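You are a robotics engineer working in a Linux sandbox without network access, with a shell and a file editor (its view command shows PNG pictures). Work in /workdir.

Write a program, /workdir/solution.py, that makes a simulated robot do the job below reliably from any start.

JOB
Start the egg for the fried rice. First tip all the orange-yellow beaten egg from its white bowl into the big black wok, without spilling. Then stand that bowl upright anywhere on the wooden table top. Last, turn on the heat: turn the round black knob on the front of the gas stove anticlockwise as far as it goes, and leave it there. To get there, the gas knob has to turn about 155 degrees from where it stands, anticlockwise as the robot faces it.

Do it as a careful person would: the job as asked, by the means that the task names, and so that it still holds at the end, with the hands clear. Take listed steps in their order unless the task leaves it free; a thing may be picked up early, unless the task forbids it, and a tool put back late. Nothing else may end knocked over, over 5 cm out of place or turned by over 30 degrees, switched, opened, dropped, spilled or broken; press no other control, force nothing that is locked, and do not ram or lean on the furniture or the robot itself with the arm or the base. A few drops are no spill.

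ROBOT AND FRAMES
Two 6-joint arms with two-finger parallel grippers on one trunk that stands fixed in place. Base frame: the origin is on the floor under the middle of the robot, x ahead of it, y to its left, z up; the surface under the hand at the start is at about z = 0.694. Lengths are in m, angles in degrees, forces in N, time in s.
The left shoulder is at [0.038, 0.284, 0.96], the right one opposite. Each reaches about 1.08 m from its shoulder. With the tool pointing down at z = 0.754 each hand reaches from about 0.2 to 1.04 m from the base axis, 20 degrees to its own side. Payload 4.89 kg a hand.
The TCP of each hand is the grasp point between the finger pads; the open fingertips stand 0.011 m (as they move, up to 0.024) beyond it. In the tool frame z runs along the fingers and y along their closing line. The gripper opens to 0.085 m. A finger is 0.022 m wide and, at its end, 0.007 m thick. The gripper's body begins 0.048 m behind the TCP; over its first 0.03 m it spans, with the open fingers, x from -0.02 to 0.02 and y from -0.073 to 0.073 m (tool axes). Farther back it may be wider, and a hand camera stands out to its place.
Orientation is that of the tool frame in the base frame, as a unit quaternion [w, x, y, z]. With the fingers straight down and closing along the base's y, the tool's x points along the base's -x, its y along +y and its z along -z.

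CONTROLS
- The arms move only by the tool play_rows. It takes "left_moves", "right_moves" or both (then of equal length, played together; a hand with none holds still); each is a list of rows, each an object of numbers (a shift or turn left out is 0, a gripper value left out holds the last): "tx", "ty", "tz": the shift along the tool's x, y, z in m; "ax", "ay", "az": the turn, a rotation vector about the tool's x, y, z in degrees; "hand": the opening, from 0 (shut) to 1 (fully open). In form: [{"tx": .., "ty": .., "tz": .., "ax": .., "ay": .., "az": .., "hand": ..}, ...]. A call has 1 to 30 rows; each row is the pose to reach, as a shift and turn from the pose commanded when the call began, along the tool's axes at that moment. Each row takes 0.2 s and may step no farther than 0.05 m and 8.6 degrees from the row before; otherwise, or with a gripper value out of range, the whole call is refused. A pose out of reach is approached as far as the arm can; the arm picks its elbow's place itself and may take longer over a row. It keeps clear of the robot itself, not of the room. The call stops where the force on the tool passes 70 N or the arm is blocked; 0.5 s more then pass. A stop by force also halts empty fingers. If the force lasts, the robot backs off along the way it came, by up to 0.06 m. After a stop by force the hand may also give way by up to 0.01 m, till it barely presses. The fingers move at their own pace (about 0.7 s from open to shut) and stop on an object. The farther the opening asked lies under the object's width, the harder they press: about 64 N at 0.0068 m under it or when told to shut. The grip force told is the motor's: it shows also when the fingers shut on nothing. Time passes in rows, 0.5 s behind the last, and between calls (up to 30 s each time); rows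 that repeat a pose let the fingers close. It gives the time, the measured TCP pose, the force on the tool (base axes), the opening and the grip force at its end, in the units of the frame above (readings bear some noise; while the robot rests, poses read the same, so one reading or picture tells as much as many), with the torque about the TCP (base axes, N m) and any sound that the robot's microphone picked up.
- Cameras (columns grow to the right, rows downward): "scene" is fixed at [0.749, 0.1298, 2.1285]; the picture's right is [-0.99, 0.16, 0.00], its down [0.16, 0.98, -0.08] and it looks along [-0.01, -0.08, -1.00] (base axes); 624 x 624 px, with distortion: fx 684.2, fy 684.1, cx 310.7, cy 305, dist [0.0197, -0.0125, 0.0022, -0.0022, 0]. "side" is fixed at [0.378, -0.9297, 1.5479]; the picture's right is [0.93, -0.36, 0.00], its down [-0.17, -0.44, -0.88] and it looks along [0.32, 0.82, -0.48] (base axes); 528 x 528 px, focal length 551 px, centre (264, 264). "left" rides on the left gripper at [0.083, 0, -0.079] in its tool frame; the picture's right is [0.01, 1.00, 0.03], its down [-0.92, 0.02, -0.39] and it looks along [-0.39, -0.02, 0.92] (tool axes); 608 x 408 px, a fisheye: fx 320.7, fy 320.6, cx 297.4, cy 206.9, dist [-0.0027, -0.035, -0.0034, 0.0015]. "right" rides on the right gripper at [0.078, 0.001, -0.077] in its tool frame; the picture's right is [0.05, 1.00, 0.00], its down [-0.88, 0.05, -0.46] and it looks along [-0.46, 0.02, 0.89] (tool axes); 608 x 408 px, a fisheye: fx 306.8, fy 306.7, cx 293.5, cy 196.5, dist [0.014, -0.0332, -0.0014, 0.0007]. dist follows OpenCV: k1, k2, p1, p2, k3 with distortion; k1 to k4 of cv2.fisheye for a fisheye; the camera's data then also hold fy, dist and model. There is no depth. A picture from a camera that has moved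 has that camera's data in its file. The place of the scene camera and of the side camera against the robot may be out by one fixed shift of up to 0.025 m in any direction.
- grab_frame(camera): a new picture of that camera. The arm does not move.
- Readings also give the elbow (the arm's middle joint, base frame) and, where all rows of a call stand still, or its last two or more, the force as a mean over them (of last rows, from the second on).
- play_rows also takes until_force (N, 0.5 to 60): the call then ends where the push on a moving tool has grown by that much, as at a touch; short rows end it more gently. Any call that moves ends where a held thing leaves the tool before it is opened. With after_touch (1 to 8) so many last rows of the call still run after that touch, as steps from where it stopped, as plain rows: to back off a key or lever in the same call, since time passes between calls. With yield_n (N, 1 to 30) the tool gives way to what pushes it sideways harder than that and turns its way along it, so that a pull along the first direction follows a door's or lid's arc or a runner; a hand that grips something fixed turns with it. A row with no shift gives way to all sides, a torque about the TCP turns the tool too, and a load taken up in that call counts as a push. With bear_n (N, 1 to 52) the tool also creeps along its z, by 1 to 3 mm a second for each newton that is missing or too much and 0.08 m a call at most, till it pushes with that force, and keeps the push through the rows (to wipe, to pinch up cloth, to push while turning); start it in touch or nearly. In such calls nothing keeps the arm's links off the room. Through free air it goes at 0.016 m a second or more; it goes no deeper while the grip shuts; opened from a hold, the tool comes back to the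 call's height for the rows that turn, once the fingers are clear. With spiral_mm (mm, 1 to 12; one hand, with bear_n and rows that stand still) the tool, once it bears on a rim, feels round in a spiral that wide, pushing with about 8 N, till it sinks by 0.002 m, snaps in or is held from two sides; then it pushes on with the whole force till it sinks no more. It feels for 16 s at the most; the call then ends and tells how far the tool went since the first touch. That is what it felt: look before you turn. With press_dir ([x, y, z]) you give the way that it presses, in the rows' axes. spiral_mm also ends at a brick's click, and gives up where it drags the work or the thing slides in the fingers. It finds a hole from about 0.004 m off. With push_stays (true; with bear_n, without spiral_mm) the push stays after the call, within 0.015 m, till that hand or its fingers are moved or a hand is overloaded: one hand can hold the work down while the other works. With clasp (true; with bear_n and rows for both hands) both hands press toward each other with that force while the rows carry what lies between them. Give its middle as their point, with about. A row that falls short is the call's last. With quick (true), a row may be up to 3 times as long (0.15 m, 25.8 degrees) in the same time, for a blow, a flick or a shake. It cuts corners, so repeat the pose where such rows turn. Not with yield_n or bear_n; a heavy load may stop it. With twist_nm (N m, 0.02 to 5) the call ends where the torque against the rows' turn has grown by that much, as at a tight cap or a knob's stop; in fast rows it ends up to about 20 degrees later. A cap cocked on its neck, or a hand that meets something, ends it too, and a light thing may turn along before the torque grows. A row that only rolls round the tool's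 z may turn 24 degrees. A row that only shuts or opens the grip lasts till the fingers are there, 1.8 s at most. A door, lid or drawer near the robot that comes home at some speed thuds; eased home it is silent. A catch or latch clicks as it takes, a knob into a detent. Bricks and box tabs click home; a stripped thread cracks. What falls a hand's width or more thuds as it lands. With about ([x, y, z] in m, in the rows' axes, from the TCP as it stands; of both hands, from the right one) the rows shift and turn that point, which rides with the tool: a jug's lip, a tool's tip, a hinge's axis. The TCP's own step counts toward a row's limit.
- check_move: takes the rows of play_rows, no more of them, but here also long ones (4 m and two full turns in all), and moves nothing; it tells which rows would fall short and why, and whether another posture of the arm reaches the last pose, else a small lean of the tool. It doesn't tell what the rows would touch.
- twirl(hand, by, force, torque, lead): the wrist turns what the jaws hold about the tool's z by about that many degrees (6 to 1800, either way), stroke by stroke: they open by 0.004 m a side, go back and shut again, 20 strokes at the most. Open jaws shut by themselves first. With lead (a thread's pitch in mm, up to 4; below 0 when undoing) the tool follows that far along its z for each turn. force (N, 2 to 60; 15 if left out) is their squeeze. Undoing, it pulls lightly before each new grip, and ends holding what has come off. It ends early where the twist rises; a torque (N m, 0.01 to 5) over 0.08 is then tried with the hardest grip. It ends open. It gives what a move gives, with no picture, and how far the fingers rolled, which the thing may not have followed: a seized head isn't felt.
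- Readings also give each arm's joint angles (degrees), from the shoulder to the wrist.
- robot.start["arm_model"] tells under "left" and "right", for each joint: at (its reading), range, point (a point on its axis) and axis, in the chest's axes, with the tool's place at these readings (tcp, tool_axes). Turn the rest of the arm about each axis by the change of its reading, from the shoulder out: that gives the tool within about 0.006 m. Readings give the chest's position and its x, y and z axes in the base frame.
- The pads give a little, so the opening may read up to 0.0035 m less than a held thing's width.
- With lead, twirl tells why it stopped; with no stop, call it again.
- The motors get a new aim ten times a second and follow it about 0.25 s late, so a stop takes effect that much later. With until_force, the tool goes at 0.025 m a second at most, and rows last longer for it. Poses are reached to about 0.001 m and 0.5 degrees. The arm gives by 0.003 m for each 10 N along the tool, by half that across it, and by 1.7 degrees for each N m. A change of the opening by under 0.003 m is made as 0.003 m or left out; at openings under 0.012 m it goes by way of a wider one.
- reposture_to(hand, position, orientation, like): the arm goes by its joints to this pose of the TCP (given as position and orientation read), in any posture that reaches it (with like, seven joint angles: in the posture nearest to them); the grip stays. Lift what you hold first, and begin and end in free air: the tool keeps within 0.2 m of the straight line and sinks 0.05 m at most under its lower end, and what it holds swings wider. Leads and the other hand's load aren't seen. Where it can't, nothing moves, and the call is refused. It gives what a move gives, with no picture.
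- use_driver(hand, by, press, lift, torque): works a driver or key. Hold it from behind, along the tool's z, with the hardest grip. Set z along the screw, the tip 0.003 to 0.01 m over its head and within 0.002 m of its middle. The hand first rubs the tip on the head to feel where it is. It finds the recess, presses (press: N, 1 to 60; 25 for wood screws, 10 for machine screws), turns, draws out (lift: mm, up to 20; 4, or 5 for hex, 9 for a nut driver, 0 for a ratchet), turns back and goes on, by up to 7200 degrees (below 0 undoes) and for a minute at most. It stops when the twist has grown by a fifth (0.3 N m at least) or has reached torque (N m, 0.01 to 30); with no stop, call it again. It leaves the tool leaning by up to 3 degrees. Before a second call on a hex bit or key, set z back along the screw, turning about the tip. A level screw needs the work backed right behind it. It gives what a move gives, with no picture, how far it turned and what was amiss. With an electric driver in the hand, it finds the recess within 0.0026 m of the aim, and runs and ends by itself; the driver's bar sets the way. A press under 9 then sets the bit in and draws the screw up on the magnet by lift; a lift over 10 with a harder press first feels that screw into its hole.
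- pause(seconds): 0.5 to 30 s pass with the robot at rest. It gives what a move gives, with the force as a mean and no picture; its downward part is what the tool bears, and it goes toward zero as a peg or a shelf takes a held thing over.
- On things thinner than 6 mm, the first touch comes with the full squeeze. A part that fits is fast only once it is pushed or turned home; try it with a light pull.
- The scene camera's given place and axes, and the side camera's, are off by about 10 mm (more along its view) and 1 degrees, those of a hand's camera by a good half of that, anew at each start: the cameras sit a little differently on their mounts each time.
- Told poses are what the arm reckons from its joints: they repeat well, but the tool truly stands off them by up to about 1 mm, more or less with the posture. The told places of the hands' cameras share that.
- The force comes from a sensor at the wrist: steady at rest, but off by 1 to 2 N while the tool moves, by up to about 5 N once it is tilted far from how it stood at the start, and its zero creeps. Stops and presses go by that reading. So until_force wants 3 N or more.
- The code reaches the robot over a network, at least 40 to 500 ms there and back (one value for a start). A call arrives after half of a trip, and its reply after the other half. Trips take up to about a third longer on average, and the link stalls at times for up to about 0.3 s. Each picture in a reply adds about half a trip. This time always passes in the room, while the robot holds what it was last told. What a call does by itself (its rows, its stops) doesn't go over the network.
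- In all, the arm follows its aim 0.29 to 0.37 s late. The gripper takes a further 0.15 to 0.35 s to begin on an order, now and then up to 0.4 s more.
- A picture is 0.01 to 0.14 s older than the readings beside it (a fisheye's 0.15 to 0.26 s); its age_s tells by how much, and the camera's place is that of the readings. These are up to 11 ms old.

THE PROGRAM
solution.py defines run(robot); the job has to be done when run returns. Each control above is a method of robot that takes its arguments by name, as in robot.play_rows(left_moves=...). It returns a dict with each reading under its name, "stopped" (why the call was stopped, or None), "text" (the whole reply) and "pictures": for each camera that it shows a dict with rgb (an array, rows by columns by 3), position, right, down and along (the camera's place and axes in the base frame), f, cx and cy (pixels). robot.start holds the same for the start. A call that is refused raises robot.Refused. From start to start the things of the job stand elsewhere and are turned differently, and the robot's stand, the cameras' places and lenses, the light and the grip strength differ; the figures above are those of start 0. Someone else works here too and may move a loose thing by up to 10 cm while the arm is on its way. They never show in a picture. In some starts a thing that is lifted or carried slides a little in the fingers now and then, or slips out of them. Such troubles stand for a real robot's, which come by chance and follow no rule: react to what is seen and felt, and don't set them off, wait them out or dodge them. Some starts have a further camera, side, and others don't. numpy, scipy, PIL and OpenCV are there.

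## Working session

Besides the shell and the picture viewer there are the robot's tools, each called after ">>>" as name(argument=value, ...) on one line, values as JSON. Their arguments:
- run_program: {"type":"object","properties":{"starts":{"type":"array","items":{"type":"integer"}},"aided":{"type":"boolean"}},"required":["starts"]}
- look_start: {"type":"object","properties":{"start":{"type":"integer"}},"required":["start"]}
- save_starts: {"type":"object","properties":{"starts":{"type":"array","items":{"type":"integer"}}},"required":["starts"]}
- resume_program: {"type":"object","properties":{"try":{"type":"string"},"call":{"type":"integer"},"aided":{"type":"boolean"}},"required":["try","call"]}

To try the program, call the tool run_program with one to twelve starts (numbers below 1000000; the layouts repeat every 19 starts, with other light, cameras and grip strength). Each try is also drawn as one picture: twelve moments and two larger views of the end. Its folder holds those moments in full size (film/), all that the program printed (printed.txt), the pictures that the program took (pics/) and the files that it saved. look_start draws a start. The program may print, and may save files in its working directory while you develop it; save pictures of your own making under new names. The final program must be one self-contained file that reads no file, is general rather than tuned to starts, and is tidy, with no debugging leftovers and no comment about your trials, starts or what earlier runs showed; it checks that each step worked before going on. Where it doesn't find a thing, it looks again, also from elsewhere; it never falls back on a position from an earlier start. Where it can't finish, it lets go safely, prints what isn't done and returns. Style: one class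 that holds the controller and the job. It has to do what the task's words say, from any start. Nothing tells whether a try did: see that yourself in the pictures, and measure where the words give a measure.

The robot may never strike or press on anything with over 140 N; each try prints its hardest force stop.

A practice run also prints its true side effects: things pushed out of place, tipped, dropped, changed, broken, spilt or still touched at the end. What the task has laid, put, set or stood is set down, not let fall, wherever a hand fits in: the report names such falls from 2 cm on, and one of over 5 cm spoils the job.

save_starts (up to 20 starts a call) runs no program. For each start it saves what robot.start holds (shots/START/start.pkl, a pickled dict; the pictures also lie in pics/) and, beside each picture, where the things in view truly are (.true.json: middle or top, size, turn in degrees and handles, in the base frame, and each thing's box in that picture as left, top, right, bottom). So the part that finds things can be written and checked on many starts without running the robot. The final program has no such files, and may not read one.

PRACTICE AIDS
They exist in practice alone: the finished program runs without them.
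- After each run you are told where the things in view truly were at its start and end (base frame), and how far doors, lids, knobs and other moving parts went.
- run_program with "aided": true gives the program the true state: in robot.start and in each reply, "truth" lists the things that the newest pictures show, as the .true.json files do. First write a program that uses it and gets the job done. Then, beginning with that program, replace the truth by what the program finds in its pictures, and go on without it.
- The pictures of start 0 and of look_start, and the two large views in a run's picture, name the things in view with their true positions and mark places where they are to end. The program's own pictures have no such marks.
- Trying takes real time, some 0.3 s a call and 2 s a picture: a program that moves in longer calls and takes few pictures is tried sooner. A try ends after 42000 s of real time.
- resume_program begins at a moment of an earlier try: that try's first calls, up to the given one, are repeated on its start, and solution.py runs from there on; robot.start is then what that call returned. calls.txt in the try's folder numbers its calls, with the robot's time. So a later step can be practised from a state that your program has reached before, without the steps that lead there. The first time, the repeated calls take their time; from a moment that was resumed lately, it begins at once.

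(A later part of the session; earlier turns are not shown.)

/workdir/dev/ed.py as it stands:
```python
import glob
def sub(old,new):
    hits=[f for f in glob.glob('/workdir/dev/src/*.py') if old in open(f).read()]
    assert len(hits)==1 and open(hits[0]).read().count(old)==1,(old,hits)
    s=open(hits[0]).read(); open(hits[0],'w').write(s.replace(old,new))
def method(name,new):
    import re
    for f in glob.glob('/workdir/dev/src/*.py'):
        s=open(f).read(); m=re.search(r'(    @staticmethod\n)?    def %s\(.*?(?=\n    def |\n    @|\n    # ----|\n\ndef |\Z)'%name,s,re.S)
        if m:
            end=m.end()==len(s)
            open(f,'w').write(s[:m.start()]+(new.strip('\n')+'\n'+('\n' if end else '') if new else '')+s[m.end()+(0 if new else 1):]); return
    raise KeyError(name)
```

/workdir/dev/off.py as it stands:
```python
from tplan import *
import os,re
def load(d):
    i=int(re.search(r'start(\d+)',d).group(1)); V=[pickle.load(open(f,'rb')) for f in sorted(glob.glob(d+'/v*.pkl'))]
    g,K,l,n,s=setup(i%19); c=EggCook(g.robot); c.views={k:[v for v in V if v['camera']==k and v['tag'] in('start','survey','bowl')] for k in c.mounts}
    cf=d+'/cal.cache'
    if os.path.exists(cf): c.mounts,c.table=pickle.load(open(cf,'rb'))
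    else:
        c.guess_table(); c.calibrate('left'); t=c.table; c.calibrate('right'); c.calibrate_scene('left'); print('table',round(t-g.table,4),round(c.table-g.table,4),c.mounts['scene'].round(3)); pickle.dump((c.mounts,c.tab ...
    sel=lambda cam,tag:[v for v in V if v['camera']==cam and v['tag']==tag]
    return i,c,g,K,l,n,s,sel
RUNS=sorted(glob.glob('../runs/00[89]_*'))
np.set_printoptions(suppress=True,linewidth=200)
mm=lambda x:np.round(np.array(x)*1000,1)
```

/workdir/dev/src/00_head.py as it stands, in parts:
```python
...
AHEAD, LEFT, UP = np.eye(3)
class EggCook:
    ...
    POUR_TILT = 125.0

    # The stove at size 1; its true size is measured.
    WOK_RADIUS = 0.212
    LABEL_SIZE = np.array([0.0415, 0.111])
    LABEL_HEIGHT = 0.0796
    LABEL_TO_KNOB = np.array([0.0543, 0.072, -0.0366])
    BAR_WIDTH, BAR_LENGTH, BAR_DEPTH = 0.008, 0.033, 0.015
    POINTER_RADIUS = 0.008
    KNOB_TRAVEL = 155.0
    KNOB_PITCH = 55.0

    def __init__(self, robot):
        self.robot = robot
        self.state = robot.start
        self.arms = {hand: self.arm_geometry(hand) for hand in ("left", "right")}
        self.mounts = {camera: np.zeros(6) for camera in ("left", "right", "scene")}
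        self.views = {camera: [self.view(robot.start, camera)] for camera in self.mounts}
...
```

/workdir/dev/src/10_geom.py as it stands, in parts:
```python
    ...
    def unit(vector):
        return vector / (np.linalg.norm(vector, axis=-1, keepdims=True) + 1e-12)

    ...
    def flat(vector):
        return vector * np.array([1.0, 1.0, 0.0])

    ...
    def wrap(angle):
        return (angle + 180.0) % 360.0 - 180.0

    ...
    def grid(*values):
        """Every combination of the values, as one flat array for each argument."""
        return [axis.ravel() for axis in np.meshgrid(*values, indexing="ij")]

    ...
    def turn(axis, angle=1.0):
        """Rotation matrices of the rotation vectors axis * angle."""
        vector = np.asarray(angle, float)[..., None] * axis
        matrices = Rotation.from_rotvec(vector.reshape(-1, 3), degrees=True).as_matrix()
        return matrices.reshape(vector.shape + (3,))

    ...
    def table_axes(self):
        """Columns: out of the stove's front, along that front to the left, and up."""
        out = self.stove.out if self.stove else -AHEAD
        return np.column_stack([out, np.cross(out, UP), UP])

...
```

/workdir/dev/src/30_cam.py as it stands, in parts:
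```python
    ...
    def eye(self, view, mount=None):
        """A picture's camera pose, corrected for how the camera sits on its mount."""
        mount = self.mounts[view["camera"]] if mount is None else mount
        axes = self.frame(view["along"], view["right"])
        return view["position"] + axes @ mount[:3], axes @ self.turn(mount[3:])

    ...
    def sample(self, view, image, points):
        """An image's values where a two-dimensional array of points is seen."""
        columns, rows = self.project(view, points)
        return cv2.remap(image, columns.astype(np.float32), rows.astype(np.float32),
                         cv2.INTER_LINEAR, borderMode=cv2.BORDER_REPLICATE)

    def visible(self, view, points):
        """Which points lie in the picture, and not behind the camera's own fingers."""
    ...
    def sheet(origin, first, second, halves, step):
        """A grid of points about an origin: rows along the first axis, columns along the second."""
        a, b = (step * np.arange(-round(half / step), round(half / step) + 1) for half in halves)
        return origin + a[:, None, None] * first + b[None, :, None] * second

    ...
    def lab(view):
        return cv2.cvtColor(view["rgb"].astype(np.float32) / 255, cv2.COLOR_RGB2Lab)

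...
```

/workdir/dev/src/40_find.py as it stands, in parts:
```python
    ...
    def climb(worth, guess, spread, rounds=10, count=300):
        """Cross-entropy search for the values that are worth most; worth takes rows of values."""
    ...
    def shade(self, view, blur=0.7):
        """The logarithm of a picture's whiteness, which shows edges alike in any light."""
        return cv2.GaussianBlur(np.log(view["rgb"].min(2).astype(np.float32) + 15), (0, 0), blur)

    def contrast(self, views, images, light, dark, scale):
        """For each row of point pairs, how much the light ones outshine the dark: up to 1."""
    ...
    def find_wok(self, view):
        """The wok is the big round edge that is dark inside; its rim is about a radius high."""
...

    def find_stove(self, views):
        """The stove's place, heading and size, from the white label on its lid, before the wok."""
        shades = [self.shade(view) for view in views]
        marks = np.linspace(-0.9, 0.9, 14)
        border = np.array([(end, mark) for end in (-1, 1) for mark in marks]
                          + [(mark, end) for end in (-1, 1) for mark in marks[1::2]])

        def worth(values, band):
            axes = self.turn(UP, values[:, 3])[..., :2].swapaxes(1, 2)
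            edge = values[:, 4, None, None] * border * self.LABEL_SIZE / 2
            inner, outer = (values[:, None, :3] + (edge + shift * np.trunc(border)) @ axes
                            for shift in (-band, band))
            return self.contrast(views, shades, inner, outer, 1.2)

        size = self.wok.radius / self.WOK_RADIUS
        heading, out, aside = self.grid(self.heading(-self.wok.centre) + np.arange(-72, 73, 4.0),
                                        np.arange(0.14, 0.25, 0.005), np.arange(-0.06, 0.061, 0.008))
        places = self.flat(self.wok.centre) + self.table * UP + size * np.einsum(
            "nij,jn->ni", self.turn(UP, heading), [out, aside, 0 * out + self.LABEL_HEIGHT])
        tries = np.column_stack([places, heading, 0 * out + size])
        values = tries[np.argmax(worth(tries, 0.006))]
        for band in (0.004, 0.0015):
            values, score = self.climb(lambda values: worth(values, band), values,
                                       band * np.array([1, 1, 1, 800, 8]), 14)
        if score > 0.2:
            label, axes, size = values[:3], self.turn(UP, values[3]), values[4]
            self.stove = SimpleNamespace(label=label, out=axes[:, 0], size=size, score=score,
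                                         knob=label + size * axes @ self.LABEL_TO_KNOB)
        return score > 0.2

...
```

View /tmp/m.png

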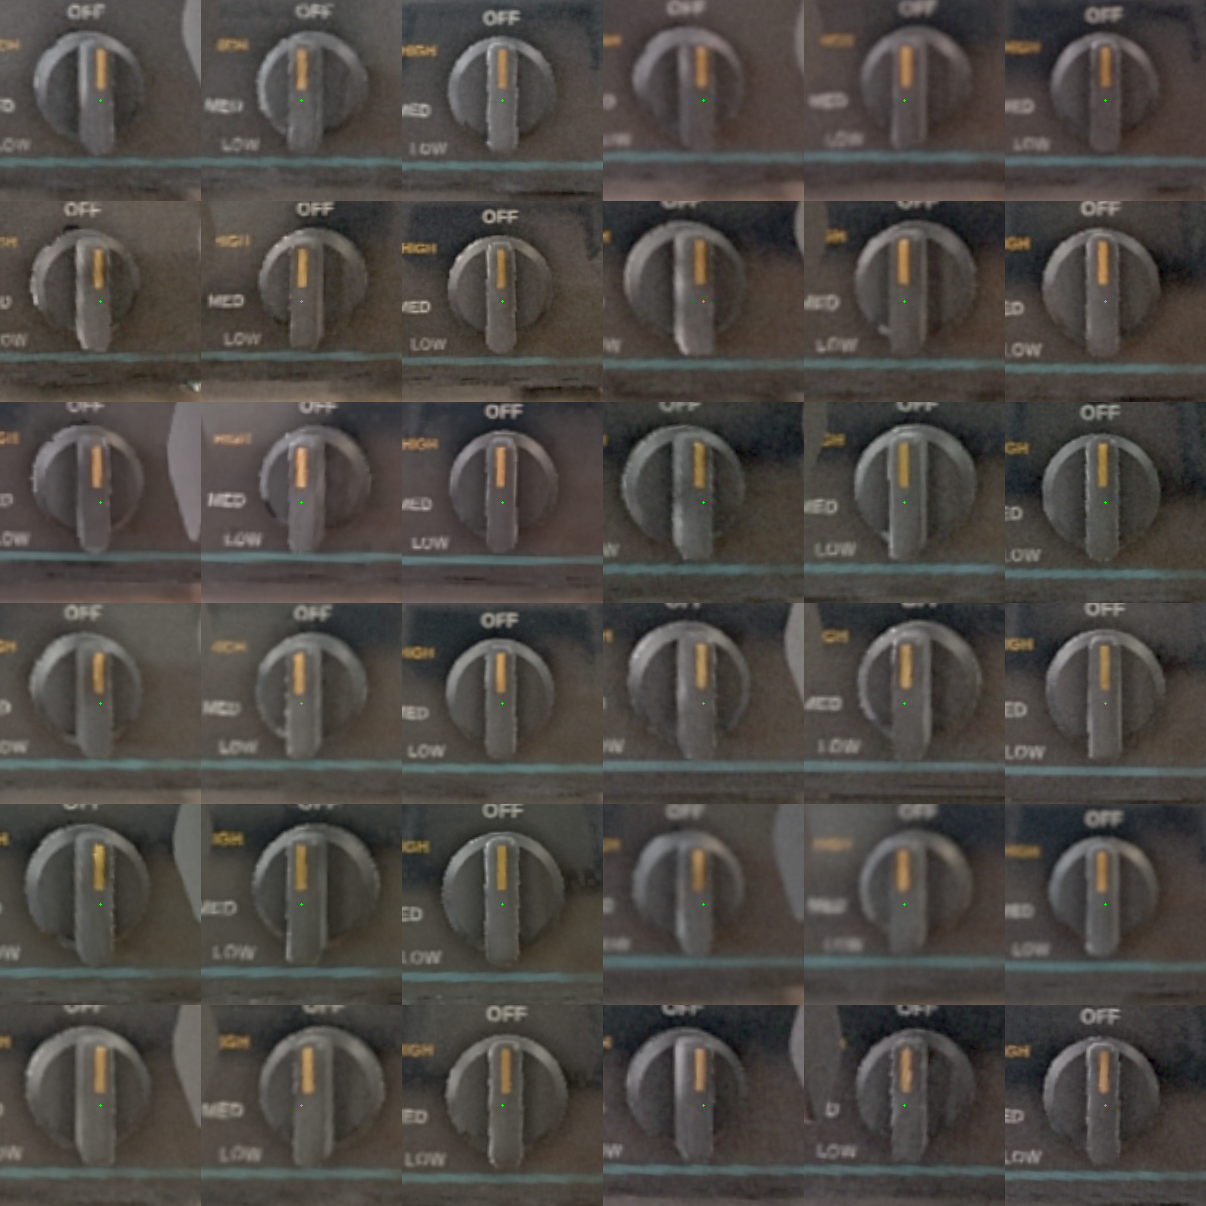

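```bash
cd /workdir/dev && python - <<'E'
from ed import *
method('find_stove','''
    def oblong(self, centres, axes, sizes, band):
        """Rows of points just inside and just outside the edges of oblongs."""
        marks = np.linspace(-0.9, 0.9, 14)
        border = np.array([(end, mark) for end in (-1, 1) for mark in marks]
                          + [(mark, end) for end in (-1, 1) for mark in 0.7 * marks])
        edge = np.reshape(sizes, (-1, 1, 2)) * border / 2
        return [centres[:, None] + (edge + shift * np.trunc(border)) @ axes.swapaxes(1, 2)
                for shift in (-band, band)]

    def find_stove(self, views):
        """The stove's place, heading and size, from the white label on its lid, before the wok."""
        shades = [self.shade(view) for view in views]

        def worth(values, band):
            inner, outer = self.oblong(values[:, :3], self.turn(UP, values[:, 3])[..., :2],
                                       values[:, 4:] * self.LABEL_SIZE, band)
            return self.contrast(views, shades, inner, outer, 1.2)

        size = self.wok.radius / self.WOK_RADIUS
        heading, out, aside = self.grid(self.heading(-self.wok.centre) + np.arange(-72, 73, 4.0),
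                                        np.arange(0.14, 0.25, 0.005), np.arange(-0.06, 0.061, 0.008))
        places = self.flat(self.wok.centre) + self.table * UP + size * np.einsum(
            "nij,jn->ni", self.turn(UP, heading), [out, aside, 0 * out + self.LABEL_HEIGHT])
        tries = np.column_stack([places, heading, 0 * out + size])
        values = tries[np.argmax(worth(tries, 0.006))]
        for band in (0.005, 0.003, 0.0015):
            values, score = self.climb(lambda values: worth(values, band), values,
                                       band * np.array([1, 1, 1, 800, 8]))
        if score > 0.2:
            label, axes, size = values[:3], self.turn(UP, values[3]), values[4]
            self.stove = SimpleNamespace(label=label, out=axes[:, 0], size=size, score=score,
                                         knob=label + size * axes @ self.LABEL_TO_KNOB)
        return score > 0.2

    def fit_pointer(self, views, reach):
        """Find the knob's orange mark: the middle of the knob's front, its angle, and a score.

        The angle counts anticlockwise from straight up. A single picture tells no depth.
        """
        yellows = [cv2.GaussianBlur(self.lab(view)[..., 2], (0, 0), 0.7) for view in views]
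        axes, size = self.table_axes(), self.stove.size

        def worth(values, band):
            face = self.turn(self.stove.out, values[:, 3]) @ axes[:, 1:]
            marks = self.stove.knob + values[:, :3] @ axes.T + size * self.MARK_RADIUS * face[..., 1]
            inner, outer = self.oblong(marks, face, size * self.MARK_SIZE, band)
            return self.contrast(views, yellows, inner, outer, 25.0)

        shifts = np.arange(-reach, reach + 1e-4, 0.001)
        tries = np.column_stack(self.grid((0,), shifts, shifts, np.arange(-30.0, 211.0, 10.0)))
        values = tries[np.argmax(worth(tries, 0.0015))]
        free = np.array([len(views) > 1, 1, 1, 4000])
        for band in (0.0015, 0.001):
            values, score = self.climb(lambda values: worth(values, band), values, band * free)
        return self.stove.knob + axes @ values[:3], values[3], score
''')
sub("    POINTER_RADIUS = 0.008\n","    MARK_SIZE = np.array([0.003, 0.012])\n    MARK_RADIUS = 0.009\n")
E
cat > t3.py <<'E'
from off import *
for d in RUNS:
    i,c,g,K,l,n,s,sel=load(d); A=np.column_stack([n,l,UP]); c.find_wok(c.views['scene'][0]); t=time.time(); c.find_stove(sel('right','survey')); t=time.time()-t
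    out=[i,round(s,2),mm((c.stove.knob-K)@A/s),round(c.stove.size/s,3),round(c.wrap(c.heading(c.stove.out)-c.heading(n)),1),round(c.stove.score,2)]
    V=sel('right','knob'); k,a,sc=c.fit_pointer(V,.008); out+=['|',mm((k-K)@A/s),round(a,1),round(sc,2)]
    c.stove.knob=k; k2,a,sc=c.fit_pointer(V[-1:],.002); out+=['|',mm((k2-k)@A),round(a,1),round(sc,2)]
    print(*out,round(t,1))
E
OMP_NUM_THREADS=1 python t3.py
cat > t4.py <<'E'
from off import *
rows=[]
for d in RUNS[::2]:
    i,c,g,K,l,n,s,sel=load(d)
    P=c.sheet(np.array([.65,0,c.table]),AHEAD,LEFT,(.42,.75),.004)
    V=c.views['left']+c.views['scene']
    I=[];S=[]
    for v in V:
        im=np.log(c.sample(v,cv2.GaussianBlur(v['rgb'],(0,0),1),P).astype(np.float32)+15); seen=c.visible(v,P)&(c.unit(c.eye(v)[0]-P)[...,2]>.45)
        im=cv2.medianBlur(im,3)
        I.append(cv2.GaussianBlur(im,(0,0),1)-cv2.GaussianBlur(im,(0,0),4)); S.append(cv2.erode(seen.astype(np.uint8),np.ones((11,11)))>0)
    best=0
    bl=lambda x:cv2.GaussianBlur(x.sum(2),(0,0),3)
    for a,b in itertools.combinations(range(len(V)),2):
        ncc=2*bl(I[a]*I[b])/(bl(I[a]**2+I[b]**2)+1e-5)
        par=np.linalg.norm(c.unit(c.eye(V[a])[0]-P)-c.unit(c.eye(V[b])[0]-P),axis=-1)>.3
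        best=np.maximum(best,ncc*S[a]*S[b]*par)
    I=np.array(I);S=np.array(S)
    E=np.where(S,np.array([np.sqrt(cv2.GaussianBlur((x**2).mean(2),(0,0),1.5)) for x in I]),np.nan)
    e=np.nan_to_num(np.nanmedian(E,0),nan=1)
    g3=lambda x:np.dstack([np.clip(x*255,0,255).astype(np.uint8)]*3)
    rows.append(np.hstack([c.sample(V[-1],V[-1]['rgb'],P),g3(best**3),g3(e*6),g3(np.nan_to_num(E[-1],nan=1)*6)]))
cv2.imwrite('/tmp/m.png',np.vstack(rows)[:,:,::-1])
E
OMP_NUM_THREADS=1 python t4.py 2>/dev/null
```

```text
13 1.0 [25.2 -1.1 -0.6] 0.995 -0.5 0.36 | [24.1 -0.   0.4] 0.1 0.69 | [-0.  0.  0.] 0.2 0.72 0.4
3 1.01 [25.1 -1.2 -0.5] 1.019 -0.4 0.48 | [21.7 -0.1  0.4] 0.5 0.61 | [-0.   0.   0.1] -0.0 0.64 0.4
0 1.0 [25.2  0.4  1.2] 0.997 -0.7 0.59 | [21.7  0.3  0.4] -0.4 0.67 | [-0.   0.1 -0. ] -0.2 0.7 0.4
10 1.12 [24.7 -0.1  0.3] 1.007 -0.2 0.51 | [22.2  0.6  1.1] 0.3 0.67 | [-0.   0.2 -0.1] -0.2 0.74 0.4
11 1.02 [24.5  0.2  0.5] 1.003 -0.4 0.58 | [21.5  0.7  0.7] 0.0 0.7 | [-0.   0.   0.2] -0.0 0.74 0.4
15 1.14 [24.8  0.3 -0.1] 1.004 -0.4 0.53 | [21.8  0.6  0.5] -0.0 0.67 | [-0.   0.1  0.2] -0.4 0.75 0.4
17 1.02 [25.8 -0.7 -1.2] 1.009 -0.1 0.54 | [24.2  0.5 -0.1] 0.2 0.71 | [ 0.  -0.1  0.1] 0.2 0.76 0.4
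23 1.14 [24.2  0.1 -0.3] 1.004 -0.2 0.54 | [21.5  0.2  0.2] 0.0 0.64 | [-0.   0.1 -0.2] -0.2 0.67 0.4
24 1.17 [24.8 -0.1 -0.6] 1.007 -0.3 0.53 | [23.   0.2  0.2] 0.1 0.68 | [-0.   0.1  0.1] -0.5 0.71 0.4
30 1.02 [25.2 -0.7 -0.8] 1.023 -0.3 0.45 | [21.4  1.1  0.2] 0.4 0.58 | [-0.   0.1 -0.2] 0.4 0.65 0.4
5 1.17 [23.6 -0.9 -0.1] 1.002 -0.1 0.55 | [19.8 -0.7 -0.7] -0.3 0.63 | [ 0.  -0.2  0.1] 0.5 0.6 0.4
8 1.11 [24.   0.3  0.4] 1.001 -0.5 0.53 | [20.3  0.4 -0.2] -0.6 0.52 | [ 0.  -0.  -0.3] -0.1 0.58 0.4
```

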